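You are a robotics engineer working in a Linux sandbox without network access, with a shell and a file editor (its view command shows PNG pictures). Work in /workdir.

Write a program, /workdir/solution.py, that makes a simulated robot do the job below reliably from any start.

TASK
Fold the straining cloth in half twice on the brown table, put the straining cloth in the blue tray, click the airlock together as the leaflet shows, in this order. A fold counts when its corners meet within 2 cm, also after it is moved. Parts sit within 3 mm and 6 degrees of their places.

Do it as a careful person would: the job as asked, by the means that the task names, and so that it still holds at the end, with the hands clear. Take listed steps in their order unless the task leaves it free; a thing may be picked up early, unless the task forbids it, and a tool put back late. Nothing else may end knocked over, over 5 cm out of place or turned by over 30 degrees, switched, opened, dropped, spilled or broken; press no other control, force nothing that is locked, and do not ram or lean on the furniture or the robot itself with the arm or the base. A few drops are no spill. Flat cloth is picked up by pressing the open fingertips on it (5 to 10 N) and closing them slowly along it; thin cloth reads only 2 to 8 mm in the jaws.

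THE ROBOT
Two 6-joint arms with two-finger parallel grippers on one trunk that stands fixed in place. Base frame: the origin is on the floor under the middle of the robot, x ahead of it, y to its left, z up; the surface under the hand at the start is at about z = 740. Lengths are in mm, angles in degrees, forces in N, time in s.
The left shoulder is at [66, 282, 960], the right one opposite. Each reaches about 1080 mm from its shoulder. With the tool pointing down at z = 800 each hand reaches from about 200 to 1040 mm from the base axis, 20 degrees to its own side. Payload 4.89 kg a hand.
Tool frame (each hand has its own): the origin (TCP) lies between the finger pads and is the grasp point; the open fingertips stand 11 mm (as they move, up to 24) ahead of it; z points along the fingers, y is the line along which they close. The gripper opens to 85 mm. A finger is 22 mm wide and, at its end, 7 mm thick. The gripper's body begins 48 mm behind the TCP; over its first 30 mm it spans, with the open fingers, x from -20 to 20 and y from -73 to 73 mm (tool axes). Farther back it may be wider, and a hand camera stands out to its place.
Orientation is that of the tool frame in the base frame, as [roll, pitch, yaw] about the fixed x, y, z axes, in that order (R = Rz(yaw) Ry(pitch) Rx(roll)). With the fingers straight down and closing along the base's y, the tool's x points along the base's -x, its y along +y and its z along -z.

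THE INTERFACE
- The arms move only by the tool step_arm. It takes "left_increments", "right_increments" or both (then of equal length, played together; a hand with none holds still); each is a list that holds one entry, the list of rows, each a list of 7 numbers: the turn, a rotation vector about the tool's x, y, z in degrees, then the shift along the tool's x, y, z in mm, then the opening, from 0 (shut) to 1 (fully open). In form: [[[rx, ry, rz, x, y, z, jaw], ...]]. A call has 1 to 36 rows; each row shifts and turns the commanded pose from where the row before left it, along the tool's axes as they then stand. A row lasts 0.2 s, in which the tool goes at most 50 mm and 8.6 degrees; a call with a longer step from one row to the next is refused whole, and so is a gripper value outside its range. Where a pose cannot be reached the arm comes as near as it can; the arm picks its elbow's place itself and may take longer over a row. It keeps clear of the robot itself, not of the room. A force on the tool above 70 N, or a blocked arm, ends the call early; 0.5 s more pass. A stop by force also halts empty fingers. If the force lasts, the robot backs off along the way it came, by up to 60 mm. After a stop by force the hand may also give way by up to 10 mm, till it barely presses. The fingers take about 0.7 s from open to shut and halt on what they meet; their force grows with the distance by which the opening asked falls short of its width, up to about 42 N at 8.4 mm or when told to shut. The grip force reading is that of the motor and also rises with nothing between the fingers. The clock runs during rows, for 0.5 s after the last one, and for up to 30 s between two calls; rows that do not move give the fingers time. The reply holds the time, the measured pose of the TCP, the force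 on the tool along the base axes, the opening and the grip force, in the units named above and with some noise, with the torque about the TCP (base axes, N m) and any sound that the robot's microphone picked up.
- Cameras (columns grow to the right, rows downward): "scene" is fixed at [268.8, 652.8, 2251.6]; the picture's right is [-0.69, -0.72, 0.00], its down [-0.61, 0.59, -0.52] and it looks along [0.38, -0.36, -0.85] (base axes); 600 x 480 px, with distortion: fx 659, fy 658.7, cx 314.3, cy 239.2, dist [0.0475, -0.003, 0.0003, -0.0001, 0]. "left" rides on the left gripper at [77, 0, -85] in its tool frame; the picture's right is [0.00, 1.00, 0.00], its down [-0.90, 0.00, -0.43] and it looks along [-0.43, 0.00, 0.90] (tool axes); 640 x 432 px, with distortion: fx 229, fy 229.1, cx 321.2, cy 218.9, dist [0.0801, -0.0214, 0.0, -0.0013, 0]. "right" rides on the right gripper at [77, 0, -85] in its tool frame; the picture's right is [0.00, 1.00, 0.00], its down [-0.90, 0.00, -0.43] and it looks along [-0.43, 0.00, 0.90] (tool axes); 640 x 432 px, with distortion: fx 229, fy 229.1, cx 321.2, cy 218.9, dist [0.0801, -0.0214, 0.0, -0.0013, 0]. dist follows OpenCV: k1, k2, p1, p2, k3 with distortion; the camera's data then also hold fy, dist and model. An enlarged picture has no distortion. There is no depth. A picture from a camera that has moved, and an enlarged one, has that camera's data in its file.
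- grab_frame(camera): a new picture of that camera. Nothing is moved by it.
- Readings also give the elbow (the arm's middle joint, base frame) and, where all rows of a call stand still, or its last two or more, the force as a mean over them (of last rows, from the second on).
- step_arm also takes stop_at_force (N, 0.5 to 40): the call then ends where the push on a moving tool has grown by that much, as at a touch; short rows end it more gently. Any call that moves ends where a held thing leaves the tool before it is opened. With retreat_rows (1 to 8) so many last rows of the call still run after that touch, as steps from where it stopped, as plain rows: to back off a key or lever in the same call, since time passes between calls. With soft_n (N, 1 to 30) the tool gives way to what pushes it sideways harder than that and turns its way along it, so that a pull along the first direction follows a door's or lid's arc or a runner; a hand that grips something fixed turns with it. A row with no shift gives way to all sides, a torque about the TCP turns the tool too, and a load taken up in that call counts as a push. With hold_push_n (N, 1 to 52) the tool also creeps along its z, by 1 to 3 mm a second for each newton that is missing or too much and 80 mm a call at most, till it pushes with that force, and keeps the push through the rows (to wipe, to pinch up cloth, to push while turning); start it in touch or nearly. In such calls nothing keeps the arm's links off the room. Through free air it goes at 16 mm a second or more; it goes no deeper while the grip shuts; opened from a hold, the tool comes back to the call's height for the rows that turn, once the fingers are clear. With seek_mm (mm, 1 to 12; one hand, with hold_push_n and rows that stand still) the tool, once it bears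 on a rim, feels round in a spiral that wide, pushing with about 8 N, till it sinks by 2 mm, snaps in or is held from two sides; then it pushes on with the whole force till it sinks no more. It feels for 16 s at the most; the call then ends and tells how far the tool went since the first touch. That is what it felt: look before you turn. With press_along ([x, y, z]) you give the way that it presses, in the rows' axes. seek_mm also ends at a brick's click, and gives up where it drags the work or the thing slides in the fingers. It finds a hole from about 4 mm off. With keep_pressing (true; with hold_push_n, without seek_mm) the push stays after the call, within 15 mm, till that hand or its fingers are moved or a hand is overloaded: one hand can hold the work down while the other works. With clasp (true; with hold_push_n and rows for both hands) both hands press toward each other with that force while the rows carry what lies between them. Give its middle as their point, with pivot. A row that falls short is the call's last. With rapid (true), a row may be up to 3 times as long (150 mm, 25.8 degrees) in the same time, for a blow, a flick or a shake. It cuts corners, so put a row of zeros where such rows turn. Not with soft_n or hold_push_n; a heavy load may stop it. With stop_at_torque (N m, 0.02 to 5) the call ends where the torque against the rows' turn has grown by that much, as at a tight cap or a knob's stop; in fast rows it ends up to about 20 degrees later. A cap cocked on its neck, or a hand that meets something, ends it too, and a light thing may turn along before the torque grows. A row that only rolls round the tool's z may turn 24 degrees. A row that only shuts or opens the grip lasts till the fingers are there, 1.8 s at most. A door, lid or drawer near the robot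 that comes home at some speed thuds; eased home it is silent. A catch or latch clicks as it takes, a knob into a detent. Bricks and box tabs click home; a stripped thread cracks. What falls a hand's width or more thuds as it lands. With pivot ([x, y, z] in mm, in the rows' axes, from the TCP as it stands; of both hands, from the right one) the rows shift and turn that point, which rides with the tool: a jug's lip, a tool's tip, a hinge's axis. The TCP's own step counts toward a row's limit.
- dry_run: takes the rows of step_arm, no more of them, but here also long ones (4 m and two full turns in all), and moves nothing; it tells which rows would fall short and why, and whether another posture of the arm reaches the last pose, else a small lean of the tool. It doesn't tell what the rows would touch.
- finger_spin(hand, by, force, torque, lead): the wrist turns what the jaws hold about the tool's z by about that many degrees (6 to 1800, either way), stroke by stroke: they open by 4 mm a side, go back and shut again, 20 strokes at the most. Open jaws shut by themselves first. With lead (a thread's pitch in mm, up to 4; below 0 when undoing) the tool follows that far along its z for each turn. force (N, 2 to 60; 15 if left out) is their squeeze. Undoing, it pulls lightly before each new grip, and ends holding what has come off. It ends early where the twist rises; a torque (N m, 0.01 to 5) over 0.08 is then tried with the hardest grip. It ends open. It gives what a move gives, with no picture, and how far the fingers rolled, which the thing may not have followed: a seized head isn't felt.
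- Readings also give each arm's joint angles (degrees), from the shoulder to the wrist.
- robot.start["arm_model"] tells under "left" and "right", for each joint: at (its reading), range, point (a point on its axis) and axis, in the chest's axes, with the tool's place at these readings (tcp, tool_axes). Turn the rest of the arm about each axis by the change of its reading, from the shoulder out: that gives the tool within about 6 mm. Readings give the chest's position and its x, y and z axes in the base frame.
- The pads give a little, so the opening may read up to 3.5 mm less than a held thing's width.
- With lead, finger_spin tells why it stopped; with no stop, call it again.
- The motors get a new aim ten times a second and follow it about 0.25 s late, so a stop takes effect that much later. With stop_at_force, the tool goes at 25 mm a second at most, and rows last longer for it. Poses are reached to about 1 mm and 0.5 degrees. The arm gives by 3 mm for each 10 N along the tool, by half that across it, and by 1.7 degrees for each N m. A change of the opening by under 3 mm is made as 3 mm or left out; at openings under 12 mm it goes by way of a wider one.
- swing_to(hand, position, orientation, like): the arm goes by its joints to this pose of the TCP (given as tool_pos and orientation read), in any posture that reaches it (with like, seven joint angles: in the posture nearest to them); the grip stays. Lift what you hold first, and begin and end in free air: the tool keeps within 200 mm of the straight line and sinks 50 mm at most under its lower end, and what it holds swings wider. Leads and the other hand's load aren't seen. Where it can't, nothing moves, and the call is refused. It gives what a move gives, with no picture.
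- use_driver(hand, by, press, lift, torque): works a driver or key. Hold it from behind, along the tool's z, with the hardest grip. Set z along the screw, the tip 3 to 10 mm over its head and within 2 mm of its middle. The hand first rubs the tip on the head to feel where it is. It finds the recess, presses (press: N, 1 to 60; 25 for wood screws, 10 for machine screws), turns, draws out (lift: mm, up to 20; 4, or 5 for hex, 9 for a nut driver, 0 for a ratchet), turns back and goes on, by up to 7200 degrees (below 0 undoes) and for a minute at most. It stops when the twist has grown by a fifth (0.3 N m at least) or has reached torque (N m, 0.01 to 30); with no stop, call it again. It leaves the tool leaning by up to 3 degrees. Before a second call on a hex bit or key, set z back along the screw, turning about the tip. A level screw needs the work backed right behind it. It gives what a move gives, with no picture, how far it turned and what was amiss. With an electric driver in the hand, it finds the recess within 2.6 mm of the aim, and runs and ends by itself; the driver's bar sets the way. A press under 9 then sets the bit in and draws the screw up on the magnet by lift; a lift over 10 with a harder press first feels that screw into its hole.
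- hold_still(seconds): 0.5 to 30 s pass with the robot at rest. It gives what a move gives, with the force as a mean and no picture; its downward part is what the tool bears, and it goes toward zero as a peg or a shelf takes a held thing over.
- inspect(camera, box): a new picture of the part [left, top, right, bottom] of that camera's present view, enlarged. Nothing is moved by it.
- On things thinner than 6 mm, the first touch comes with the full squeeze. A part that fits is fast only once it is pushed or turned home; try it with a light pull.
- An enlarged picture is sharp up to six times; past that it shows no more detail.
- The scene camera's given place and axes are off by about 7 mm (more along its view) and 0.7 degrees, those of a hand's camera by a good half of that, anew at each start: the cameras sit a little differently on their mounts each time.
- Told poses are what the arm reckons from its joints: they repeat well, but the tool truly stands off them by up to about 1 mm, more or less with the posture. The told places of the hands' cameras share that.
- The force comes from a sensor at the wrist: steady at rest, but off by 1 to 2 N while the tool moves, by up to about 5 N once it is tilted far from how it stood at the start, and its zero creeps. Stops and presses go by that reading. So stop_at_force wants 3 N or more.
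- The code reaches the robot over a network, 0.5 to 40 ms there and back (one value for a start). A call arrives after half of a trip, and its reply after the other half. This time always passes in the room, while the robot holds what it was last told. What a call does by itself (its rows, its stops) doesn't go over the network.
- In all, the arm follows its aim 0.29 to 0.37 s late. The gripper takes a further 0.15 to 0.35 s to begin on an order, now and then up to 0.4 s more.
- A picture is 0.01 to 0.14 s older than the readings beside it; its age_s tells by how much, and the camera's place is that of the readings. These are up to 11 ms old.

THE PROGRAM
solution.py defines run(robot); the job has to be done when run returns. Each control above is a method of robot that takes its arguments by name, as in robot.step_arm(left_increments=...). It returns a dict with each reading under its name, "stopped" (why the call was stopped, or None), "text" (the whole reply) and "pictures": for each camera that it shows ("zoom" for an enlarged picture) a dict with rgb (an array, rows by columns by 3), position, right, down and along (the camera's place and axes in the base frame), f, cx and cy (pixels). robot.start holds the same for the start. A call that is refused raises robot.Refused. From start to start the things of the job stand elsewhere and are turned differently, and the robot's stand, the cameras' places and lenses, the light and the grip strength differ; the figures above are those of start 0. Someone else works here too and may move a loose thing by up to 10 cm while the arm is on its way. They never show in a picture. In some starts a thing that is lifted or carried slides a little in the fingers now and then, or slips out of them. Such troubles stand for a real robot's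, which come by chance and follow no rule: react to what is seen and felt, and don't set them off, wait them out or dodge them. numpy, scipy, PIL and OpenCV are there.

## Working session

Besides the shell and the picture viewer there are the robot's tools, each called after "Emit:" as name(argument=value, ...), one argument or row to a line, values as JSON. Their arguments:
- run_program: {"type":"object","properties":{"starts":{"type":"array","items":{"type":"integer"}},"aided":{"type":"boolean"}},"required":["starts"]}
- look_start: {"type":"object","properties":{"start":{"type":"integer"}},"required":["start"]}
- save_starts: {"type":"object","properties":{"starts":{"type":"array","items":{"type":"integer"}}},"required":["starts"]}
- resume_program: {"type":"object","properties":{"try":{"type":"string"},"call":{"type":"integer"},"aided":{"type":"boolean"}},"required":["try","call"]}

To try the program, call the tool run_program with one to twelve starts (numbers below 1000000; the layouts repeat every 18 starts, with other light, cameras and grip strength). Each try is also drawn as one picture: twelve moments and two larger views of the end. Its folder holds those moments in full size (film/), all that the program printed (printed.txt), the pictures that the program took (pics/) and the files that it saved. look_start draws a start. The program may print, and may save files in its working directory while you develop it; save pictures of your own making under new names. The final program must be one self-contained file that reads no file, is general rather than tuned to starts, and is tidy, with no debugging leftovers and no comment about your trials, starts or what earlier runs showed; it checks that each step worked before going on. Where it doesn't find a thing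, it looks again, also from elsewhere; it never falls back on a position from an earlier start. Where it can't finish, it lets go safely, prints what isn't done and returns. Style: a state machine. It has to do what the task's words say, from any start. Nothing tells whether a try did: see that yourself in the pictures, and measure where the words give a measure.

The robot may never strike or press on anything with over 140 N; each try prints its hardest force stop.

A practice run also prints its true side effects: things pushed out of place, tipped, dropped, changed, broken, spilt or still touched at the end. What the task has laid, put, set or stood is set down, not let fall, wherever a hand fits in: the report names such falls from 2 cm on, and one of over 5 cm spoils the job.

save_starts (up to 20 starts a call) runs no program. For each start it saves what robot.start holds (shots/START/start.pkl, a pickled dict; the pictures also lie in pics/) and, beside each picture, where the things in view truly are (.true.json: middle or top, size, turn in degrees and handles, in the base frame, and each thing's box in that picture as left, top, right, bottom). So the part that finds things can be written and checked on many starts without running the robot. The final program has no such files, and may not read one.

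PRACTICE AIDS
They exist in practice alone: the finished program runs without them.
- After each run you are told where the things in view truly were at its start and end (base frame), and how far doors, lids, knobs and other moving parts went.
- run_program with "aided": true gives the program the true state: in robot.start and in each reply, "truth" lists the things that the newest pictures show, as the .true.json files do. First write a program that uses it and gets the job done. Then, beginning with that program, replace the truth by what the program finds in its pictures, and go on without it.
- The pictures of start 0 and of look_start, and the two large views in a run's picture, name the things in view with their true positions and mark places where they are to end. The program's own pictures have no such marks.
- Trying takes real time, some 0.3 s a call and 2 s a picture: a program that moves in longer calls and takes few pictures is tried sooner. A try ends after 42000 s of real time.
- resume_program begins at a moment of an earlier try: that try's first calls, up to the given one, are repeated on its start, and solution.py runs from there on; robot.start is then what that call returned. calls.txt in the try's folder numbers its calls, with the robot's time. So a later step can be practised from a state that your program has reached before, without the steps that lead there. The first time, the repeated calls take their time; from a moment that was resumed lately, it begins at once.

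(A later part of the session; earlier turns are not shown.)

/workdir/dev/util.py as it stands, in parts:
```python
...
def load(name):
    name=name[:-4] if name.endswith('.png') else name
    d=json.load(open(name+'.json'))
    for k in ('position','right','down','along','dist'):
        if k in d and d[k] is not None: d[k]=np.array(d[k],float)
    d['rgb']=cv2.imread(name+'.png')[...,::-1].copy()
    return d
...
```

```bash
cd /workdir; cat dev/lib4.py dev/e7.py
```

```text
SZ, EDGE = 334, 603
def K(g): return np.array(g.things['straining cloth']['own_corners'], float)
def gaps(g, tag):
    k = K(g); D = np.linalg.norm(k[:, None] - k[None], axis=2)
    out = np.round(np.sort(D[np.triu_indices(4, 1)])).astype(int).tolist(); log(tag, 'GAPS', out, 'top', g.things['straining cloth']['top_z']); print(tag, out[:2] if tag[:2] in ('f1', 'ro') else out[-1], end=' '); return out
def begin(robot):
    g = Rig(robot); g.t0 = time.time(); g.things = {t['name']: t for t in robot.start.get('truth', [])}; g.cam = {}
    for k in ('scene',) + HANDS:
        rep = robot.grab_frame(camera=k); p = rep['pictures'][k]; g.things.update({t['name']: t for t in rep.get('truth', [])})
        g.cam[k] = (p, {} if k == 'scene' else {a: g.rot(k).T @ (p[a] - (g.pos(k) if a == 'position' else 0)) for a in ('position', 'right', 'down', 'along')})
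    g.jaw = {h: min(1, g.last[h + '_width'] / 85) if g.last[h + '_width'] > 10 else 0.0 for h in HANDS}
    return g
def shot(g, h, name, box=(140, 40, 500, 300)):
    rep = g.r.inspect(camera=h, box=list(box)); g.save(name, rep['pictures']['zoom'], rep); g.things.update({t['name']: t for t in rep.get('truth', [])})
    log('   ', name, K(g).astype(int).tolist())
def long_rows(g, h, ways):
    p, R = g.pos(h), g.rot(h); out = []
    for p1, R1 in ways:
        out.append([float(v) for v in (*np.degrees(Rot.from_matrix(R.T @ R1).as_rotvec()), *(R.T @ (np.asarray(p1) - p)), 0.5)]); p, R = np.asarray(p1, float), R1
    return [out]
def slide(g, P, yaw, poses, tag, w=56, push=4, layers=1):
    """press at P[h] and carry the points rigidly through poses (centre, turn)"""
    z = 740 + layers - (24 - tipz(w)); c0 = np.mean(list(P.values()), 0)
    tips(g, **{h: [([*((tip(g, h)[:2] + p) / 2), 950], tool(yaw[h] / 2), w)] + [([*p, q], tool(yaw[h]), w) for q in (900, z + 25, z + 8, z + 1)] for h, p in P.items()})
    g.take(g.r.step_arm(**{h + '_increments': [[[0, 0, 0, 0.1 * (-1) ** k, 0, 0, w / 85] for k in range(4)]] for h in P}, hold_push_n=push)); show(g, tag + ' pressed')
    Z = {h: tip(g, h)[2] for h in P}
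    tips(g, step=14, turn=6, hold_push_n=push, **{h: [([*(c + rz(a)[:2, :2] @ (p - c0)), Z[h]], tool(yaw[h] + a), None) for c, a in poses] for h, p in P.items()}); show(g, tag + ' slid')
    tips(g, step=25, **{h: [(tip(g, h) + q, g.rot(h), None) for q in ([0, 0, 20], [-30, 0, 110])] for h in P})
def pitched(g, h, lean, splay=0): return rz(-SIDE[h] * splay * np.sin(np.radians(max(lean, 0)))) @ tool(g.yaw[h], lean, 0)
def face(g, Y, tag, splay=0, w=64, z=741.5):
    P = lambda h, lean: pitched(g, h, lean, splay)
    tips(g, **{h: [([570, y + SIDE[h] * 25 * (len(Y) - 1), 890], P(h, 0), w), ([535, y + SIDE[h] * 12 * (len(Y) - 1), 830], P(h, 35), w), ([545, y, z], P(h, 58), w), ([585, y, z], P(h, 62), w), ([EDGE - 3 - 11 * np.sin(np.radians(splay)), y, z], P(h, 62), w)] for h, y in Y.items()})
    for h in Y: shot(g, h, f'{tag}a{h[0]}')
    g.take(g.r.step_arm(**{h + '_increments': [[[0, 0, 0, 0, 0, 0, x / 85] for x in (0,)]] for h in Y}))
    for h in Y: g.jaw[h] = 0.0
    show(g, tag + ' closed')
    for h in Y: shot(g, h, f'{tag}c{h[0]}')
def reachy(g, h, p, lean, splay):
    while stretch(h, tcp(p, pitched(g, h, lean, splay)), pitched(g, h, lean, splay)) > 804 and lean < 50: lean += 2
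    return p, pitched(g, h, lean, splay), None
def carry(g, Y, pts, splay=0, **kw): return tips(g, **{h: [reachy(g, h, [x, y, 740 + z], lean, splay) for x, z, lean in pts] for h, y in Y.items()}, **kw)
def guarded(fn):
    def run(robot):
        try: fn(robot)
        except Exception:
            import traceback; log(traceback.format_exc()); print('CRASH', traceback.format_exc()[-(1500 if type(robot).__name__ == 'Mock' else 150):])
    return run
def lower(g, held): k = K(g); return k[[i for i in range(4) if i not in held]][:, :2]
def drape(g, Y, d, held, tag, splay=0):
    Lb = SZ - d; R = SZ / 2 - d
    carry(g, Y, [(598, 30, 58), (585, 120, 40), (560, 260, 15), (545, Lb + 40, 0)], splay); show(g, tag + ' hangs'); side(g, tag + 'hang', (560, g.yc, 900))
    end = 632 + Lb - 38; c = 632 + SZ / 2
    carry(g, Y, [(545, 80, 0), (590, 32, 0), (760, 35, 0), (end, 85, 0)], splay, step=35)
    carry(g, Y, [(c + R * np.cos(np.radians(a)), .85 * R * np.sin(np.radians(a)), l) for a, l in ((65, 0), (90, 5), (115, 15), (135, 25))], splay, step=25)
    for h in Y: shot(g, h, f'{tag}b{h[0]}', (0, 0, 640, 300))
    low = lower(g, held); r = (Y['left'] - Y['right']) / 2
    if r > 100: low = low[np.argsort(-low[:, 1])]; e = unit(low[0] - low[1]); mid = low.mean(0)
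    else: e = u(90); mid = low.mean(0) - g.double * (r + g.inset) * e
    n = -perp(e); P = {h: mid + (d - 2) * n + SIDE[h] * r * e for h in Y}
    way = lambda pts, **kw: tips(g, **{h: [([*(P[h] + a * n), 740 + z], pitched(g, h, l, splay), None) for a, z, l in pts] for h in Y}, **kw)
    way([(18, 50, 42), (3, 24, 50), (0, 14 + (r < 100) * 3, 50)], step=15)
    for h in Y: shot(g, h, f'{tag}p{h[0]}')
    g.take(g.r.step_arm(**{h + '_increments': [[[0, 0, 0, 0, 0, 0, 15 / 85]]] for h in Y})); g.jaw = {h: 15 / 85 for h in HANDS}
    way([(-42, 18, 50)], step=8); show(g, tag + ' released'); way([(-60, 70, 40), (-60, 170, 0)])
def flip(g, Y, d, held, tag, splay):
    R = SZ / 2 - d
    carry(g, Y, [(596, 14, 62), (555, 50, 58), (525, 85, 50)], splay, step=25); c = 625
    carry(g, Y, [(c + R * np.cos(np.radians(a)), .9 * R * np.sin(np.radians(a)), l) for a, l in ((120, 40), (90, 15), (65, 0))], splay, step=25)
    for h in Y: shot(g, h, f'{tag}b{h[0]}', (0, 0, 640, 300))
    low = lower(g, held); r = (Y['left'] - Y['right']) / 2; mid = low.mean(0) - g.double * (r + g.inset) * u(90)
    P = {h: mid - [d - 2, 0] + SIDE[h] * r * u(90) for h in Y}
    lean = min(np.degrees(np.arcsin(-leaned(h, [*P[h], 750], g.yaw[h], 25, 180)[0, 2])) for h in Y); log('lean back', lean)
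    way = lambda pts, **kw: tips(g, **{h: [([P[h][0] + a, P[h][1], 740 + z], pitched(g, h, -l * lean), None) for a, z, l in pts] for h in Y}, **kw)
    way([(-22, 62, .5), (-4, 26, .9), (0, 13, 1)], step=15)
    for h in Y: shot(g, h, f'{tag}p{h[0]}')
    g.take(g.r.step_arm(**{h + '_increments': [[[0, 0, 0, 0, 0, 0, 22 / 85]]] for h in Y})); g.jaw = {h: 22 / 85 for h in HANDS}
    way([(14, 17, 1), (24, 40, .6)], step=8); show(g, tag + ' released'); way([(0, 160, 0)])
def fold1(g):
    k = K(g)[:, :2]; held = list(np.argsort(k[:, 0])[:2]); a, b = k[held][np.argsort(-k[held][:, 1])]; e = unit(a - b); n = -perp(e); L = np.linalg.norm(a - b)
    slide(g, {'left': a + 48 * n - 50 * e, 'right': b + 48 * n + 50 * e}, {h: head(n) for h in HANDS}, [(np.array([EDGE - g.O + 48, g.yc]), -head(n))], 'tow1')
    g.yaw = {'left': 90, 'right': 90}; Y = {h: g.yc + SIDE[h] * (L / 2 - 15) for h in HANDS}
    face(g, Y, 'g1'); drape(g, Y, g.O - 3, held, 'f1')
def box(S):
    (cx, cy), (s0, s1), ang = cv2.minAreaRect(S.c.astype(np.float32)); return np.array([cx, cy]), (s0, s1), ang
def turn_strip(g, S):
    c, (s0, s1), ang = box(S); n = u(half(ang if s0 < s1 else ang + 90)); e = perp(n); log('strip', c, s0, s1, head(n)); T = 90 - head(n)
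    poses = [(np.array([EDGE - 10 + 167 * np.sin(np.radians(a)) + 84 * np.cos(np.radians(a)), c[1] + (g.y2 - c[1]) * a / 90]), T * a / 90) for a in range(15, 91, 15)]
    poses[-1] = (np.array([EDGE + 8 + 167, g.y2]), T)
    slide(g, {'left': c + 112 * e + 22 * n, 'right': c - 112 * e - 38 * n}, {'left': -20, 'right': -20}, poses, 'turn', layers=2)
def fold2(g, S, how):
    c, (s0, s1), ang = box(S); n = u(half(ang if s0 > s1 else ang + 90)); e = perp(n); k = K(g)[:, :2]; held = list(np.argsort(k[:, 0])[:2])
    near = S.c[(S.c - c) @ n < -100]; t = (near - c) @ e; lo, hi = np.percentile(t, [2, 98]); end = c + ((k[held].mean(0) - c) @ n) * n + (lo + hi) / 2 * e; width = hi - lo
    g.double = np.sign((k[held].mean(0) - end) @ e); log('end', end, width, g.double)
    slide(g, {'right': end + 48 * n}, {'right': head(n)}, [(np.array([EDGE - g.O + 48, g.y2]), -head(n))], 'tow2', w=85, layers=2)
    tips(g, right=[([620, g.y2 - 150, 920], tool(45), None)])
    g.yaw = {'left': -90, 'right': 90}; g.inset = 18; Y = {h: g.y2 + SIDE[h] * (width / 2 - g.inset) for h in HANDS}
    for splay in (0, 8, 16, 24):
        text = g.r.dry_run(**{h + '_increments': long_rows(g, h, [(tcp(p, pitched(g, h, l, splay)), pitched(g, h, l, splay)) for p, l in (([570, Y[h] + SIDE[h] * 25, 890], 0), ([535, Y[h], 830], 35), ([545, Y[h], 741], 58), ([600, Y[h], 741], 62), ([525, Y[h], 825], 50))]) for h in HANDS})['text']; log('dry', splay, text[:200])
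        if 'every row' in text: break
    face(g, Y, 'g2', splay); how(g, Y, g.O - 3 - 11 * np.sin(np.radians(splay)), held, 'f2', splay)
def transfer(g, S):
    c, _, ang = box(S); n = u((ang + 45) % 90 - 45); end = c + np.percentile((S.c - c) @ n, 3) * n
    slide(g, {'right': end + 60 * n}, {'right': head(n)}, [(np.array([EDGE - g.O - 4 + 60, g.y2]), -head(n))], 'tow3', w=85, layers=5)
    g.yaw = {'right': 90}; Y = {'right': g.y2}; face(g, Y, 'g3', z=743)
    carry(g, Y, [(598, 30, 58), (600, 100, 35), (620, 190, 0)], step=30); side(g, 'thang', (620, g.y2, 850), 150)
    T = g.things.get('blue tray') or g.things['tray']; tc = np.array(T.get('centre', T.get('top'))[:2]); ta = (T['yaw'] + 45) % 90 - 45; n = u(ta)
    way = lambda pts, **kw: tips(g, right=[([*(tc + a * n), 740 + z], rz(ta) @ tool(90, -l, 0), None) for a, z, l in pts], **kw)
    way([(-160, 190, 0), (-150, 90, 0), (-100, 50, 0), (10, 40, 0), (60, 24, 8), (60, 18, 8)], step=28); shot(g, 'right', 'tp')
    g.still('right', 1, 30 / 85); way([(68, 22, 8), (72, 60, 0)], step=10)
    g.go('right', [tc[0] + 20, tc[1], 1000], tool(0)); view(g, 'right', [[tc[0] + a, tc[1] + b, 740] for a in (-150, 150) for b in (-150, 150)], 'ttop'); gaps(g, 'tray'); log(K(g).tolist())
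@guarded
def run(robot):
    g = begin(robot); g.yc = 15; g.y2 = 0; g.O = 26
    fold1(g); S = top(g, 'f1top')
    if gaps(g, 'f1')[1] > 45: return
    turn_strip(g, S); S = top(g, 'rotop')
    if gaps(g, 'rot')[1] > 45: return
    fold2(g, S, flip if robot.start["time_s"] > 85 else drape); S = top(g, 'f2top')
    if gaps(g, 'f2')[-1] > 60: return
    transfer(g, S)
```

```bash
cd /workdir; cat dev/e6.py dev/a1.py dev/mock.py dev/ik.py dev/util.py dev/mont.py
```

```text
SZ = 334
def K(g): return np.array(g.things['straining cloth']['own_corners'], float)
def gaps(g, tag):
    k = K(g); D = np.linalg.norm(k[:, None] - k[None], axis=2)
    out = np.round(np.sort(D[np.triu_indices(4, 1)])).astype(int).tolist(); log(tag, 'GAPS', out, 'top', g.things['straining cloth']['top_z']); print(tag, out[:2] if tag[:2] == 'f1' else out[-1], end=' '); return out
def nip(g, spec, tag, via=True, floor=740):
    """spec: hand -> (xy, R, w)"""
    ways = {}
    for h, (xy, R, w) in spec.items():
        z = floor + 1 - (24 - tipz(w)) + 11 * np.sqrt(1 - R[2, 2] ** 2); yaw = g.yaw[h]
        ways[h] = ([((tip(g, h) + [*xy, 960]) / 2, yaw / 2, w)] if via else []) + [([*xy, 900], R, w), ([*xy, 790], R, w), ([*xy, z + 22], R, w), ([*xy, z + 8], R, w), ([*xy, z + 1.5], R, w)]
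    tips(g, **ways)
    for h, (xy, R, w) in spec.items():
        ws = [w] * 2 + list(np.linspace(w, 12, int((w - 12) // 5) + 1)[1:]) + [0] * 4
        kw = {h + '_increments': [[[0, 0, 0, 0, 0, 0, float(x) / 85] for x in ws]], 'hold_push_n': g.push}; g.jaw[h] = 0.0
        try: g.take(g.r.step_arm(**kw, **({'press_along': [float(v) for v in R.T @ [0, 0, -1]]} if R[2, 2] > -0.995 else {})))
        except g.r.Refused as e: log('refused', e); g.take(g.r.step_arm(**kw))
    show(g, tag + ' pinched')
    tips(g, step=15, **{h: [(tip(g, h) + [0, 0, 28], s[1], None)] for h, s in spec.items()})
    for h in spec:
        log(f"PINCH {tag} {h} open={spec[h][2]} w={g.last[h+'_width']} g={g.last[h+'_gripper_force']}")
        rep = g.r.inspect(camera=h, box=[200, 90, 440, 280]); g.save(f'{tag}{h[0]}', rep['pictures']['zoom'], rep); g.things.update({t['name']: t for t in rep['truth']})
    log('   corners', K(g).astype(int).tolist())
    return all(g.last[h + '_width'] > 1.3 for h in spec)
def unnip(g, hands, out, w, shift, tag):
    rows = {}
    for h in hands:
        R = g.rot(h); ws = np.r_[0, np.arange(12, w + 13, 4), w + 12, w + 12]; d = np.diff(np.r_[0, ws])
        rows[h + '_increments'] = [[[0, 0, 0, *(float(v) for v in R.T @ np.array([*out, 0]) * (shift * dk / 2 + 0.12 * (-1) ** k)), float(x) / 85] for k, (x, dk) in enumerate(zip(ws, d))]]; g.jaw[h] = ws[-1] / 85
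    g.take(g.r.step_arm(**rows, hold_push_n=g.open_push)); show(g, tag + ' opened')
    for h in hands: g.zoom(h, [160, 60, 480, 280], f'{tag}o{h[0]}')
    tips(g, step=20, **{h: [(tip(g, h) + [0, 0, 40], g.rot(h), None)] for h in hands})
    tips(g, **{h: [(tip(g, h) * [1, 1, 0] + [0, SIDE[h] * 20, 900], g.rot(h), None)] for h in hands})
def hang(g, tag, height, taut=False):
    yc = g.yc; T = {h: tip(g, h) for h in HANDS}; mid = (T['left'] + T['right']) / 2
    r = np.linalg.norm((T['left'] - T['right'])[:2]) / 2; turn = wrap(90 - head(T['left'] - T['right'])); Y0 = dict(g.yaw)
    def at(h, x, y, z, f):
        p = [*(np.array([x, y]) + SIDE[h] * r * u(90 - (1 - f) * turn)), 740 + z]
        return p, (tool(Y0[h] + f * turn, g.lean[h] * (1 - f)) if g.lean[h] else Y0[h] + f * turn), None
    pts = [(mid[0], mid[1] * .7 + yc * .3, height * 0.45, 0)]
    if abs(turn) > 25: pts += [(mid[0] + (545 - mid[0]) * f / 2, mid[1] * .7 + yc * .3 + (yc - mid[1]) * .7 * f, height * (0.7 + 0.3 * f), f) for f in (0.25, 0.5, 0.75, 1)]
    tips(g, **{h: [at(h, *p) for p in pts + [(545, yc, height + 10, 1)]] for h in HANDS})
    for h in HANDS: g.yaw[h] = Y0[h] + turn; g.lean[h] = 0
    if taut:
        tips(g, step=4, stop_at_force=3, **{h: [([545, yc + SIDE[h] * min(r + 80, 180), 750 + height], g.rot(h), None)] for h in HANDS})
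        r = np.linalg.norm(tip(g, 'left') - tip(g, 'right')) / 2 - 5
    show(g, f'{tag} hangs span={2*r:.0f} turn={turn:.0f}'); side(g, tag + 'hang', (560, yc, 740 + height / 2))
    return r
def both(g, r, pts, **kw): return tips(g, **{h: [([x, g.yc + SIDE[h] * r, 740 + z], g.yaw[h], None) for x, z in pts] for h in HANDS}, **kw)
def drape(g, tag, m, w, inset, held):
    r = hang(g, tag, SZ - m + 45); end = 632 + SZ - m; R = SZ / 2 - m; c = end - R
    both(g, r, [(545, 70), (590, 28), (end - 60, 22), (end, 14)], step=35)
    both(g, r, [(c + R * np.cos(a), max(20, g.arc * R * np.sin(a))) for a in np.radians([35, 60, 90, 115])], step=22)
    for h in HANDS: view(g, h, [[x, g.yc + SIDE[h] * r + y, 740] for x in (590, 760) for y in (-70, 70)], f'{tag}b{h[0]}')
    k = K(g); low = k[[i for i in range(4) if i not in held]]; log('   lower corners', low.astype(int).tolist(), 'upper', k[held].astype(int).tolist())
    if r > 100:
        low = low[np.argsort(-low[:, 1])][:, :2]; e = unit(low[0] - low[1]); n = -perp(e); mid = low.mean(0)
    else: e, n = u(90), u(0); mid = low[:, :2].mean(0) - (r + inset) * e
    mid = mid + n * (m if g.shift else m - w / 2)
    P = {h: mid + SIDE[h] * r * e for h in HANDS}
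    tips(g, step=12, **{h: [([*(P[h] + a * n), 740 + z], g.yaw[h], None) for a, z in ((14 - g.over, 48), (-g.over, 22), (0, 7 if r > 100 else 9))] for h in HANDS})
    for h in HANDS: g.zoom(h, [160, 60, 480, 280], f'{tag}p{h[0]}')
    unnip(g, HANDS, -n, w, g.shift, tag)
def run(robot):
    g = Rig(robot); g.t0 = time.time(); g.things = {t['name']: t for t in robot.start['truth']}
    st = int(os.getcwd().split('start')[-1].split('_')[0]); v = (st // 18) % 12
    g.yc = 15 if st % 18 == 2 else -10; g.push = 7; g.lean = {h: 0 for h in HANDS}
    flap, W, g.shift, g.over, g.open_push, g.arc = [(14, 48, 1, 8, 6, .85), (14, 48, 0, 8, 6, .85), (14, 48, 1, 0, 3, .85), (14, 36, 1, 8, 6, .85), (26, 48, 1, 18, 6, .85), (26, 36, 1, 18, 10, .85),
        (26, 40, 0, 18, 4, .6), (6, 44, 1, 5, 6, .85), (-8, 52, 1, 0, 6, .85), (14, 44, 1, 8, 12, .6), (38, 40, 1, 25, 6, .9), (14, 60, 1, 8, 6, .85)][v]
    log('variant', v, flap, W, g.shift, g.over, g.open_push, g.arc); m = flap + W; inset = 18
    S = top(g, 'd0top'); done = False
    for it in range(1, 5):
        k = K(g)[:, :2]; pair = None
        if it > 1:
            for i in range(4):
                a, b = k[i], k[(i + 1) % 4]; n = perp(unit(b - a)); n = n * np.sign((S.c.mean(0) - a) @ n)
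                if np.linalg.norm(a - b) > 318 and n[0] > 0.3 and max(abs(S.inside(a)), abs(S.inside(b))) < 14 and K(g)[[i, (i + 1) % 4], 2].max() < 748 and (it > 2 or v % 2): pair = [i, (i + 1) % 4]; break
        if pair:
            if a[1] < b[1]: a, b = b, a
            e = unit(b - a); g.yaw = {'left': head(e), 'right': head(-e)}
            if nip(g, {h: (p + n * (flap + W / 2) + SIDE[h] * inset * e, posed(h, [*p, 800], g.yaw[h]), W) for h, p in (('left', a), ('right', b))}, f'f1n{it}'):
                drape(g, f'f1_{it}', m, W, inset, pair); S = top(g, f'f1_{it}top'); done = gaps(g, 'f1')[1] < 36
                if done or it > 2: break
                continue
            let_go(g, HANDS, u(0), 50); flap, W = 14, 48; m = 62
        else:
            E = sorted(S.edges(), key=lambda e: -(e[0] + 45 * (perp(unit(S.c[e[2]] - S.c[e[1]]))[0])))
            a, b = (np.array([773., 53]), S.c[np.argmin(S.c[:, 1])]) if it == 1 else (S.c[E[0][1]], S.c[E[0][2]])
            if (a - b)[1] < 0: a, b = b, a
            n = -perp(unit(a - b)); g.yaw = {h: head(n) + 90 * -SIDE[h] for h in HANDS}; w = 36 if it == 1 else 48
            spec = {h: S.spot(p, n, w) for h, p in (('left', a), ('right', b))}
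            if nip(g, {h: (p, posed(h, [*p, 800], g.yaw[h]), w) for h, p in spec.items()}, f'd{it}'):
                r = hang(g, f'd{it}', 340, True); both(g, r, [(545, 70), (590, 28), (828, 22), (893, 14), (918, 6)], step=35); let_go(g, HANDS, u(0), wipe=22)
            else: let_go(g, HANDS, u(0), 50)
        S = top(g, f'd{it}top')
    if not done: return
    k = K(g)[:, :2]; o = np.argsort(k[:, 1]); a, b = k[o[:2]].mean(0), k[o[2:]].mean(0); n = unit(b - a); e = -perp(n)
    width = np.percentile((S.c[(S.c - a) @ n < 90] - a) @ e, 97); log('strip width', width); width = min(width, 178)
    P = {'left': a + n * (flap + W / 2) + inset * e, 'right': a + n * (flap + W / 2) + (width - inset - 8) * e}
    g.yaw = {'left': head(e), 'right': head(e) + 180}
    tips(g, left=[([620, 200, 960], g.yaw['left'], W), ([600, 60, 930], g.yaw['left'], W)], right=[([760, -230, 980], 90, W), ([*(P['right'] + [20, -60]), 930], g.yaw['right'], W)])
    for lean in (0, 8, 16, 24):
        Rs = {'left': tool(g.yaw['left'], lean), 'right': tool(g.yaw['right'])}
        text = robot.dry_run(**{h + '_increments': long_rows(g, h, [(tcp([*P[h], z], Rs[h]), Rs[h]) for z in (900, 740)]) for h in HANDS})['text']; log('dry', lean, text[:160])
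        if 'every row' in text: break
    g.lean['left'] = lean
    if not nip(g, {h: (P[h], Rs[h], W) for h in HANDS}, 'f2n', False): return let_go(g, HANDS, u(0), 50)
    drape(g, 'f2', m, W, inset, list(o[:2])); S = top(g, 'f2top')
    if gaps(g, 'f2')[-1] > 70: return
    (cx, cy), (s0, s1), ang = cv2.minAreaRect(S.c.astype(np.float32)); c = np.array([cx, cy]); ang = (ang + 45) % 90 - 45; kind = v % 3
    n = u(ang - 90 * (kind == 2)); far = ((S.c - c) @ n)[abs((S.c - c) @ perp(n)) < 20].max(); w = 56; off = far + [8, -12, 8][kind] - w / 2
    g.yaw = {'right': head(n) + 90}; log('transfer', kind, s0, s1, ang)
    nip(g, {'right': (c + off * n, tool(g.yaw['right']), w)}, 't')
    T = g.things.get('blue tray') or g.things['tray']; tc = np.array(T.get('centre', T.get('top'))[:2]); ta = (T['yaw'] + 45) % 90 - 45 - 90 * (kind == 2); n = u(ta); p = tip(g, 'right'); y = ta + 90
    if kind < 2:
        tips(g, step=30, right=[([*(p[:2] - 50 * n), 850], g.yaw['right'], None), ([*(p[:2] - 60 * n), 930], g.yaw['right'], None), ([*(tc - 150 * n), 930], y, None)]); side(g, 'thang', (*(tc - 100 * n), 830), 170)
        tips(g, step=25, right=[([*(tc - 140 * n), 840], y, None), ([*(tc - 90 * n), 795], y, None)])
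    else: tips(g, step=20, right=[([*(p[:2] + 20 * n), 790], g.yaw['right'], None), ([*(tc - 110 * n), 795], y, None)]); side(g, 'thang', (*(tc - 100 * n), 800), 170)
    tips(g, step=20, right=[([*(tc + 10 * n), 780], y, None), ([*(tc + 48 * n), 765], y, None), ([*(tc + 44 * n), 755], y, None)])
    unnip(g, ['right'], n, w - 14, 1, 't'); g.yaw = {'right': y}
    g.go('right', [tc[0] + 20, tc[1], 1000], tool(0)); view(g, 'right', [[tc[0] + a, tc[1] + b, 740] for a in (-150, 150) for b in (-150, 150)], 'ttop'); gaps(g, 'tray'); log(K(g).tolist())
def long_rows(g, h, ways):
    p, R = g.pos(h), g.rot(h); out = []
    for p1, R1 in ways:
        out.append([float(v) for v in (*np.degrees(Rot.from_matrix(R.T @ R1).as_rotvec()), *(R.T @ (np.asarray(p1) - p)), 0.5)]); p, R = np.asarray(p1, float), R1
    return [out]
def long_rows(g, h, ways):
    p, R = g.pos(h), g.rot(h); out = []
    for p1, R1 in ways:
        out.append([float(v) for v in (*np.degrees(Rot.from_matrix(R.T @ R1).as_rotvec()), *(R.T @ (np.asarray(p1) - p)), 0.5)]); p, R = np.asarray(p1, float), R1
    return [out]
def survey(g):
    def test(tag, L, Rr, midL, midR):
        rep = g.r.dry_run(left_increments=long_rows(g, 'left', [(np.array([600, 250, 980.]), tool(midL)), (tcp(L[0], L[1]) + [0, 120, 60], L[1]), (tcp(L[0], L[1]), L[1])]),
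                          right_increments=long_rows(g, 'right', [(np.array([600, -280, 980.]), tool(midR)), (tcp(Rr[0], Rr[1]) + [0, -120, 60], Rr[1]), (tcp(Rr[0], Rr[1]), Rr[1])]))
        log(tag, '|', rep['text'].replace('\n', ' ')[:230])
    for x in (545, 790):
        for l in (0, 5, 10, 15):
            test(f'side by side x={x} lean {l}', ([x, 60, 760], tool(-90, l, -90)), ([x, -60, 760], tool(90, l, 90)), -45, 45)
    for ye in (-130, -60):
        for lf in (0, 10):
            for l in (10, 20, 30, 40):
                test(f'right end y={ye} far(right) lean {lf} near(left) lean {l}', ([645, ye, 745], tool(0, l, 0)), ([765, ye, 745], tool(180, lf, 180)), 0, -90)
    for l in (0, 10, 20, 30):
        test(f'right end, left far; near(right) lean {l}', ([765, -130, 745], tool(-180, 0)), ([645, -130, 745], tool(0, l, 0)), 90, 0)
    for a in (30, 45, 60):
        for l in (0, 10, 20):
            e = u(-90 + a); c = np.array([705, -90.])
            test(f'diagonal {a} near(left) lean {l}', ([*(c - 60 * e), 745], tool(head(e), l)), ([*(c + 60 * e), 745], tool(head(-e), l / 2)), head(e) / 2, head(-e) / 2)
def T(g, n):
    t = g.things.get(n); return None if t is None else np.array(t['centre'], float)
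def look(g, h, P, yaw, name, dist=70, r=45):
    P = np.array(P, float); R = posed(h, P + [0, 0, dist], yaw)
    p = P + [0, 0, dist] + [*(45 * u(yaw)), 0]; R = posed(h, p, yaw)
    if R[2, 2] > -0.97: p = P + [0, 0, dist] - [*(20 * u(yaw)), 0]; R = posed(h, p, yaw)
    tips(g, **{h: [(np.array([*tip(g, h)[:2], max(tip(g, h)[2], p[2])]), g.rot(h), None), (p, R, 85)]})
    view(g, h, [P + r * np.array([a, b, c]) for a in (-1, 1) for b in (-1, 1) for c in (-.6, .6)], name)
def state(g, tag, rep=None):
    log(tag, *(f"{n.split()[-1]}={t.get('centre')} z={t.get('foot_top_z')} tilt={t.get('tilt')};" for n, t in g.things.items() if 'airlock' in n and 'leaf' not in n or 'jar' in n or 'block' in n))
    show(g, '    ')
    if rep: log('    TEXT', [l for l in rep['text'].split('\n') if not l.startswith(('left_', 'right_', 'time_s', 'chest'))])
def snap(g, name, P, r=70):
    view(g, 'scene', [np.array(P) + r * np.array([a, b, c]) for a in (-1, 1) for b in (-1, 1) for c in (-1, 1)], name)
def at(g, h, p, R, w=None, **kw): return g.go(h, p, R, None if w is None else w / 85, **kw)
def run(robot):
    g = Rig(robot); g.t0 = time.time(); g.things = {t['name']: t for t in robot.start['truth']}
    st = int(os.getcwd().split('start')[-1].split('_')[0])
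    if st == 2 and type(robot).__name__ != 'Mock': survey(g)
    L, Rr = 'left', 'right'
    g.path(left=[([700, 200, 1050], tool(0), 1)], right=[([800, -230, 1050], tool(0), 1)])
    for h in HANDS:
        rep = g.r.grab_frame(camera=h); g.save('over' + h, rep['pictures'][h], rep); g.things.update({t['name']: t for t in rep['truth']})
    jar, ch = T(g, 'starter jar'), T(g, 'airlock chamber'); state(g, 'start')
    for yaw in (0, -90): look(g, L, [*jar[:2], 868], yaw, f'jar{yaw}')
    yaw = head(jar - ch); yaw = yaw if abs(yaw) < 100 else half(yaw)
    at(g, L, [*ch[:2], 980], tool(yaw))
    look(g, L, [*ch[:2], 800], yaw, 'chamber', 90)
    R = tool(yaw)
    g.path(left=[([*ch[:2], 880], R, 55 / 85), ([*ch[:2], 806], R, None)], step=30)
    g.still(L, 1, 28 / 85); state(g, 'gripped')
    at(g, L, [*ch[:2], 840], R, step=8); view(g, L, [g.pos(L) + 50 * np.array([a, b, c]) for a in (-1, 1) for b in (-1, 1) for c in (-1.4, .2)], 'ch_held'); state(g, 'lifted')
    off = np.array([[0, 0], [2.5, 0], [0, 3.5], [1, 1]][st % 4])
    R2 = tool(0)
    g.path(left=[([*ch[:2], 965], R, None), ([*(jar[:2] + off), 965], R2, None), ([*(jar[:2] + off), 942], R2, None)], step=30)
    view(g, L, [g.pos(L) + 50 * np.array([a, b, c]) for a in (-1, 1) for b in (-1, 1) for c in (-1.8, .2)], 'ch_over'); state(g, 'over')
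    rep = at(g, L, g.pos(L) - [0, 0, 35], R2, step=3, stop_at_force=4); state(g, 'touch', rep)
    rep = g.still(L, 5, hold_push_n=35, seek_mm=6); snap(g, 'ch_in', [*jar[:2], 900]); state(g, 'seek', rep)
    axis = g.pos(L)[:2].copy()
    g.still(L, 1, 60 / 85); at(g, L, g.pos(L) + [0, 0, 70], R2)
    look(g, L, [*jar[:2], 915], 0, 'ch_done'); state(g, 'chamber done')
    spot = np.array([655., 40])
    for name, z, w in (('airlock bell', 772, 20), ('airlock cap', 756, 39)):
        at(g, L, [620, 330, 1010], tool(0), 60)
        P = T(g, name); n = name.split()[-1]; az = head(P[:2] - BASE[Rr][:2])
        look(g, Rr, [*P[:2], z], az, n, 90)
        grip = np.array([*P[:2], 746 if n == 'cap' else 752]); R = posed(Rr, grip + [0, 0, 30], az); lean = np.degrees(np.arccos(-R[2, 2])); log('lean', lean)
        pad = np.array([*P[:2], 750 if n == 'cap' else 760]); back = 24 - (pad[2] - 743 - 11 * np.sin(np.radians(lean))) / -R[2, 2]
        p = pad - min(back, 19) * R[:, 2]
        g.path(right=[(p - 70 * R[:, 2], R, (w + 26) / 85), (p, R, None)], step=25); g.still(Rr, 1, (w - 4) / 85); state(g, n + ' gripped')
        d = p - [*P[:2], 0]; turn = rz(60 - az); R3 = turn @ R; q = np.array([*spot, 0]) + turn @ d
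        g.path(right=[(p + [-5, 0, 30], R, None), (p + [-60, 0, 130], R, None), (q + [0, 0, 130], R3, None), (q + [0, 0, 10], R3, None)], step=40)
        at(g, Rr, q - [0, 0, 2], R3, step=3, stop_at_force=3); g.still(Rr, 1, (w + 20) / 85)
        g.path(right=[(q - 60 * R3[:, 2], R3, None), ([620, -300, 1000], tool(0), None)])
        look(g, L, [*spot, z], -30, n + '_spot', 90); state(g, n + ' on spot')
        P = T(g, name); R = tool(-30); hold = 9 if n == 'bell' else 11
        p = np.array([*P[:2], z - hold + tipz(w)])
        g.path(left=[(p + [0, 0, 50], R, (w + 24) / 85), (p, R, None)], step=25); g.still(L, 1, (w - 4) / 85)
        C = T(g, 'airlock chamber'); ztop = g.things['airlock chamber']['foot_top_z'][1]; lift = ztop - 740
        g.path(left=[([*p[:2], p[2] + lift + 30], R, None), ([*(C[:2] + off * .6), p[2] + lift + 30], R2, None), ([*(C[:2] + off * .6), p[2] + lift + 8], R2, None)], step=30)
        view(g, L, [g.pos(L) + 45 * np.array([a, b, c]) for a in (-1, 1) for b in (-1, 1) for c in (-1.8, .2)], n + '_over'); state(g, n + ' over')
        rep = at(g, L, g.pos(L) - [0, 0, 45], R2, step=3, stop_at_force=4); snap(g, n + '_touch', [*jar[:2], 900]); state(g, n + ' touch', rep)
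        if n == 'cap':
            rep = g.still(L, 5, hold_push_n=35, seek_mm=5); snap(g, n + '_in', [*jar[:2], 900]); state(g, n + ' seek', rep)
        rep = g.still(L, 3, (w + 16) / 85); state(g, n + ' open', rep); at(g, L, g.pos(L) + [0, 0, 30], R2, step=15)
        view(g, L, [g.pos(L) + 45 * np.array([a, b, c]) for a in (-1, 1) for b in (-1, 1) for c in (-2, .2)], n + '_free'); state(g, n + ' free')
        g.still(L, 1, 0.0); at(g, L, [*C[:2], g.pos(L)[2]], R2)
        rep = at(g, L, g.pos(L) - [0, 0, 60], R2, step=3, stop_at_force=4); state(g, n + ' poke', rep)
        rep = g.still(L, 8, hold_push_n=30); state(g, n + ' pushed', rep)
        at(g, L, g.pos(L) + [0, 0, 50], R2, step=25)
        look(g, L, [*jar[:2], 915], 0, n + '_done'); state(g, n + ' done')
    at(g, L, [620, 330, 1010], tool(0), 60)
"""kinematic stand-in for the robot: only to catch coding errors and reach problems"""
import sys; sys.path.insert(0,'/workdir/dev')
import numpy as np, cv2, pickle, json, os
from ik import Arm
from lib0 import rpy, Rot, stretch, project
class Refused(Exception): pass
class Mock:
    Refused = Refused
    def __init__(s, start=2, corners=None):
        s.start = pickle.load(open(f'/workdir/shots/{start}/start.pkl','rb'))
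        s.things = {}
        for c in ('scene','left','right'):
            for t in json.load(open(f'/workdir/shots/{start}/pics/000_{c}.true.json'))['things']: s.things[t['name']] = t
        c = s.things['straining cloth']; c['own_corners'] = corners or [[615,165,741],[935,165,741],[935,-165,741],[615,-165,741]]; c['lies_open'] = 1.0
        s.start['truth'] = list(s.things.values())
        s.p = {h: np.array(s.start[h+'_tool_pos']) for h in ('left','right')}; s.R = {h: rpy(s.start[h+'_orientation']) for h in s.p}; s.w = {h: 85. for h in s.p}; s.t = 0
        s.mount = {}; s.arm = {h: Arm(s.start, h) for h in s.p}
        for h in s.p:
            pic = s.start['pictures'][h]
            s.mount[h] = {k: s.R[h].T @ (pic[k] - (s.p[h] if k == 'position' else 0)) for k in ('position','right','down','along')}
    def reply(s, pics={}, stopped=None):
        d = dict(stopped=stopped, text='', time_s=round(s.t,1), pictures=pics, truth=list(s.things.values()))
        for h in s.p:
            d.update({h+'_tool_pos': np.round(s.p[h],1).tolist(), h+'_orientation': np.round(Rot.from_matrix(s.R[h]).as_euler('xyz',degrees=True),1).tolist(), h+'_contact_force':[0,0,0], h+'_torque':[0,0,0], h+'_width': max(3.0,round(s.w[h],1)), h+'_gripper_force':0, h+'_joint angles': s.start[h+'_joint angles'], h+'_elbow': s.start[h+'_elbow']})
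        return d
    def step_arm(s, left_increments=None, right_increments=None, **kw):
        n = set(); warned = set()
        for h, inc in (('left',left_increments),('right',right_increments)):
            if inc is None: continue
            rows = inc[0]; n.add(len(rows)); assert 1 <= len(rows) <= 36, len(rows)
            json.dumps(rows)
            for k, r in enumerate(rows):
                if kw.get('stop_at_force') and k >= 4 and len(rows) > 5: break
                assert np.linalg.norm(r[:3]) <= 8.6 or (abs(r[0])+abs(r[1]) < 1e-6 and abs(r[2]) <= 24), r
                assert np.linalg.norm(r[3:6]) <= 50 and 0 <= r[6] <= 1, r
                s.p[h] = s.p[h] + s.R[h] @ r[3:6]; s.R[h] = s.R[h] @ Rot.from_rotvec(r[:3],degrees=True).as_matrix(); s.w[h] = r[6]*85
                a = s.arm[h]; e = a.solve(s.p[h], s.R[h])
                if e > 2 and h not in warned: warned.add(h); print('  !! short', h, f't={s.t:.0f}', np.round(s.p[h]), round(e), np.round(a.q))
        assert len(n) == 1
        s.t += 0.2*n.pop()+0.5
        return s.reply()
    def pretend(s, name):
        c = s.things['straining cloth']
        if name.startswith('f1'): c['own_corners'] = [[635,160,741],[635,162,742],[635,-160,742],[635,-162,741]]; s.shape = [[635,160,741],[795,160,741],[795,-160,741],[635,-160,741]]
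        if name.startswith('ro'): c['own_corners'] = [[612,-80,741],[613,-81,742],[945,-80,742],[945,-81,741]]; s.shape = [[612,80,741],[945,80,741],[945,-80,741],[612,-80,741]]
        if name.startswith('f2'): c['own_corners'] = [[635,80,741]]*4; s.shape = [[635,80,741],[795,80,741],[795,-80,741],[635,-80,741]]
    shape = None
    def dry_run(s, **kw): json.dumps(kw); return {'text': 'every row is in reach'}
    def hold_still(s, seconds): s.t += seconds; return s.reply()
    def cam(s, h):
        pic = dict(s.start['pictures'][h])
        if h != 'scene': pic.update({k: s.R[h] @ v + (s.p[h] if k == 'position' else 0) for k, v in s.mount[h].items()})
        return pic
    def draw(s, pic, shape):
        im = np.full((*shape,3), (95,69,48), np.uint8)
        cv2.fillPoly(im, [np.clip(project({**pic,'dist':None}, s.shape or s.things['straining cloth']['own_corners']),-5000,5000).astype(np.int32)], (200,189,166))
        pic['rgb'] = im; return pic
    def grab_frame(s, camera): pic = s.cam(camera); return s.reply({camera: s.draw(pic, pic['rgb'].shape[:2])})
    def inspect(s, camera, box):
        pic = s.cam(camera); H, W = pic['rgb'].shape[:2]
        assert 0 <= box[0] < box[2] <= W and 0 <= box[1] < box[3] <= H, box
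        k = min(640/(box[2]-box[0]), 640/(box[3]-box[1]))
        pic = {**{a: pic[a] for a in ('position','right','down','along')}, 'f': pic['f']*k, 'cx': (pic['cx']-box[0])*k, 'cy': (pic['cy']-box[1])*k}
        return s.reply({'zoom': s.draw(pic, (int((box[3]-box[1])*k), int((box[2]-box[0])*k)))})
if __name__ == '__main__':
    for st in map(int, sys.argv[1:]):
        d = f'/tmp/mock/x_start{st}'; os.makedirs(d, exist_ok=True); os.chdir(d)
        ns = {'__name__':'solution'}; exec(compile(open('/workdir/solution.py').read(),'solution.py','exec'), ns); ns['run'](Mock(st % 18))
import numpy as np, pickle
from scipy.spatial.transform import Rotation as Rot
class Arm:
    def __init__(s, start, h):
        m = start['arm_model'][h]; s.o = np.array(start['chest position'], float)
        s.q0 = np.array(m['at'], float); s.lim = np.array(m['range'], float)
        s.P = np.array(m['point'], float); s.A = np.array(m['axis'], float); s.A /= np.maximum(1e-9, np.linalg.norm(s.A, axis=1))[:, None]
        s.tcp = np.array(m['tcp'], float); s.R0 = np.array(m['tool_axes'], float).T; s.q = np.array(start[h + '_joint angles'], float)
    def fk(s, q):
        R, t = np.eye(3), np.zeros(3); pts, axs = [], []
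        for p, a, d in zip(s.P, s.A, np.radians(q - s.q0)):
            pts.append(R @ p + t + s.o); axs.append(R @ a)
            Kx = np.array([[0, -a[2], a[1]], [a[2], 0, -a[0]], [-a[1], a[0], 0]]); r = np.eye(3) + np.sin(d) * Kx + (1 - np.cos(d)) * Kx @ Kx
            t = t + R @ (p - r @ p); R = R @ r
        return R @ s.tcp + t + s.o, R @ s.R0, np.array(pts), np.array(axs)
    def solve(s, p, R, clip=True):
        q = s.q.copy(); free = s.lim[:, 1] - s.lim[:, 0] > 1
        for _ in range(40):
            p1, R1, pts, axs = s.fk(q); e = np.r_[p - p1, 200 * Rot.from_matrix(R @ R1.T).as_rotvec()]
            if np.linalg.norm(e) < 0.3: break
            J = np.hstack([np.cross(axs, p1 - pts), 200 * axs]).T * free
            d = np.degrees(J.T @ np.linalg.solve(J @ J.T + 30 * np.eye(6), e)); q = q + d * min(1, 15 / abs(d).max())
            if clip: q = np.clip(q, *s.lim.T)
        s.q = q; return np.linalg.norm(e)
import sys; sys.path.insert(0,'/workdir/dev')
from lib0 import *
from mont import mont
def load(name):
    name=name[:-4] if name.endswith('.png') else name
    d=json.load(open(name+'.json'))
    for k in ('position','right','down','along','dist'):
        if k in d and d[k] is not None: d[k]=np.array(d[k],float)
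    d['rgb']=cv2.imread(name+'.png')[...,::-1].copy()
    return d
def grid_view(pic,x0=590,x1=1000,y0=-250,y1=200,z=742,res=0.5,marks=None,label=None):
    im=ortho(pic,x0,x1,y0,y1,z,res)[...,::-1].copy()
    px=lambda p:(int((y1-p[1])/res),int((x1-p[0])/res))
    for x in range(int(np.ceil(x0/50))*50,x1,50):
        cv2.putText(im,str(x),(0,px((x,0))[1]+4),0,0.4,(0,255,255),1)
        for y in range(int(np.ceil(y0/50))*50,y1,50): cv2.circle(im,px((x,y)),1,(0,255,255),-1)
    for y in range(int(np.ceil(y0/50))*50,y1,50): cv2.putText(im,str(y),(px((0,y))[0]-12,im.shape[0]-3),0,0.4,(0,255,255),1)
    if marks is None:
        marks=[c for t in pic.get('truth',[]) if t['name']=='straining cloth' for c in t['own_corners']]
    for k,c in enumerate(marks):
        c=np.array(c,float); q=pic['position']+(c-pic['position'])*(z-pic['position'][2])/(c[2]-pic['position'][2])
        cv2.circle(im,px(q),4,(0,0,255),1); cv2.putText(im,'ABCD'[k%4],(px(q)[0]+5,px(q)[1]-5),0,0.5,(0,0,255),1)
    if label: cv2.putText(im,label,(40,14),0,0.5,(255,255,0),1)
    return im
import sys, cv2, numpy as np, os
def mont(out, files, cols=3, w=600, h=None):
    ims=[]
    for f in files:
        im=cv2.imread(f) if isinstance(f,str) else f
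        H=h or w
        s=min(w/im.shape[1],H/im.shape[0]); im=cv2.resize(im,None,fx=s,fy=s,interpolation=cv2.INTER_AREA if s<1 else cv2.INTER_CUBIC)
        if isinstance(f,str): cv2.putText(im,os.path.basename(f)[:-4],(4,14),0,0.5,(0,255,255),1)
        ims.append(im)
    rows=[]
    for i in range(0,len(ims),cols):
        r=ims[i:i+cols]; H=max(x.shape[0] for x in r); c=np.zeros((H,w*min(cols,len(ims)),3),np.uint8)
        for k,x in enumerate(r): c[:x.shape[0],k*w:k*w+min(w,x.shape[1])]=x[:,:w]
        rows.append(c)
    cv2.imwrite(out,np.vstack(rows))
if __name__=='__main__':
    mont('/workdir/dev/m.png',sys.argv[3:],int(sys.argv[1]),int(sys.argv[2]))
```

View /workdir/start0/pics/000_scene.png

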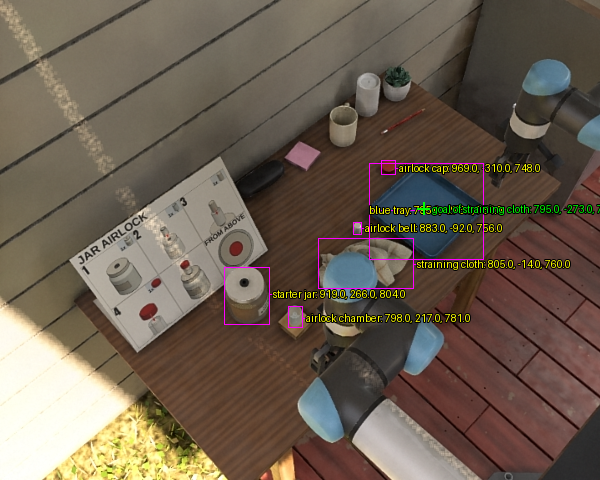

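```bash
cd /workdir; ls runs/008_start3 runs/009_start110 runs/012_start110 runs/002_start0 | tr '\n' ' ' | cut -c1-4000; echo; python3 - <<'E'
import json
for c in ('scene',):
    for t in json.load(open('shots/0/pics/000_scene.true.json'))['things']: print({k:v for k,v in t.items() if k!='box'})
E
python3 dev/mont.py 3 530 runs/008_start3/overleft.png runs/008_start3/overright.png runs/008_start9/overleft.png runs/008_start9/overright.png runs/008_start2/overright.png dev/leaf.png
```

```text
runs/002_start0: a_bell.json a_bell.png a_bellz.json a_bellz.png a_cap.json a_cap.png a_capz.json a_capz.png a_ch.json a_ch.png a_chz.json a_chz.png a_cloth.json a_cloth.png a_clothz.json a_clothz.png a_jar2.json a_jar2.png a_jar2z.json a_jar2z.png a_jarz.json a_jarz.png a_leaf.json a_leaf.png a_leafz.json a_leafz.png calls.txt film film.png pics printed.txt solution.py  runs/008_start3: bell.json bell.png bell_done.json bell_done.png bell_free.json bell_free.png bell_over.json bell_over.png bell_spot.json bell_spot.png bell_touch.json bell_touch.png calls.txt cap.json cap.png cap_done.json cap_done.png cap_free.json cap_free.png cap_in.json cap_in.png cap_over.json cap_over.png cap_spot.json cap_spot.png cap_touch.json cap_touch.png ch_done.json ch_done.png ch_held.json ch_held.png ch_in.json ch_in.png ch_over.json ch_over.png chamber.json chamber.png film film.png jar-90.json jar-90.png jar0.json jar0.png log.txt overleft.json overleft.png overright.json overright.png pics printed.txt solution.py  runs/009_start110: calls.txt d0top.json d0top.png d1hang.json d1hang.png d1l.json d1l.png d1r.json d1r.png d1top.json d1top.png d2hang.json d2hang.png d2l.json d2l.png d2r.json d2r.png d2top.json d2top.png film film.png log.txt pics printed.txt solution.py  runs/012_start110: calls.txt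 f1bl.json f1bl.png f1br.json f1br.png f1hang.json f1hang.png f1pl.json f1pl.png f1pr.json f1pr.png f1top.json f1top.png f2bl.json f2bl.png f2br.json f2br.png f2pl.json f2pl.png f2pr.json f2pr.png f2top.json f2top.png film film.png g1al.json g1al.png g1ar.json g1ar.png g1cl.json g1cl.png g1cr.json g1cr.png g2al.json g2al.png g2ar.json g2ar.png g2cl.json g2cl.png g2cr.json g2cr.png g3ar.json g3ar.png g3cr.json g3cr.png log.txt pics printed.txt rotop.json rotop.png solution.py thang.json thang.png tp.json tp.png ttop.json ttop.png 

{'name': 'straining cloth', 'centre': [805.0, -14.0, 760.0], 'corners': [[828.0, 99.0, 741.0], [703.0, -26.0, 767.0], [734.0, -150.0, 745.0], [895.0, 36.0, 754.0]], 'top_z': 806.0, 'own_corners': [[813.0, 72.0, 741.0], [895.0, 36.0, 754.0], [722.0, -89.0, 741.0], [772.0, 51.0, 749.0]], 'lies_open': 0.26}
{'name': 'brown table', 'top': [918.0, -25.0, 740.0], 'size': [1180.0, 630.0], 'yaw': -90.0}
{'name': 'tray', 'top': [795.0, -273.0, 744.0], 'size': [224.0, 224.0], 'yaw': -88.0}
{'name': 'starter jar', 'centre': [919.0, 266.0, 804.0], 'size': [104.0, 104.0, 128.0], 'yaw': -61.0, 'tilt': 0, 'foot_top_z': [740.0, 868.0]}
{'name': 'airlock bell', 'centre': [883.0, -92.0, 756.0], 'size': [20.0, 20.0, 32.0], 'yaw': -7.0, 'tilt': 0, 'foot_top_z': [740.0, 772.0]}
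{'name': 'airlock chamber', 'centre': [798.0, 217.0, 781.0], 'size': [33.0, 33.0, 69.0], 'yaw': 5.0, 'tilt': 0, 'foot_top_z': [747.0, 816.0]}
{'name': 'airlock cap', 'centre': [969.0, -310.0, 748.0], 'size': [39.0, 39.0, 16.0], 'yaw': 26.0, 'tilt': 0, 'foot_top_z': [740.0, 756.0]}
{'name': 'blue tray', 'centre': [795.0, -273.0, 751.0], 'size': [230.0, 230.0, 22.0], 'yaw': -88.0, 'tilt': 0, 'foot_top_z': [740.0, 762.0]}
```

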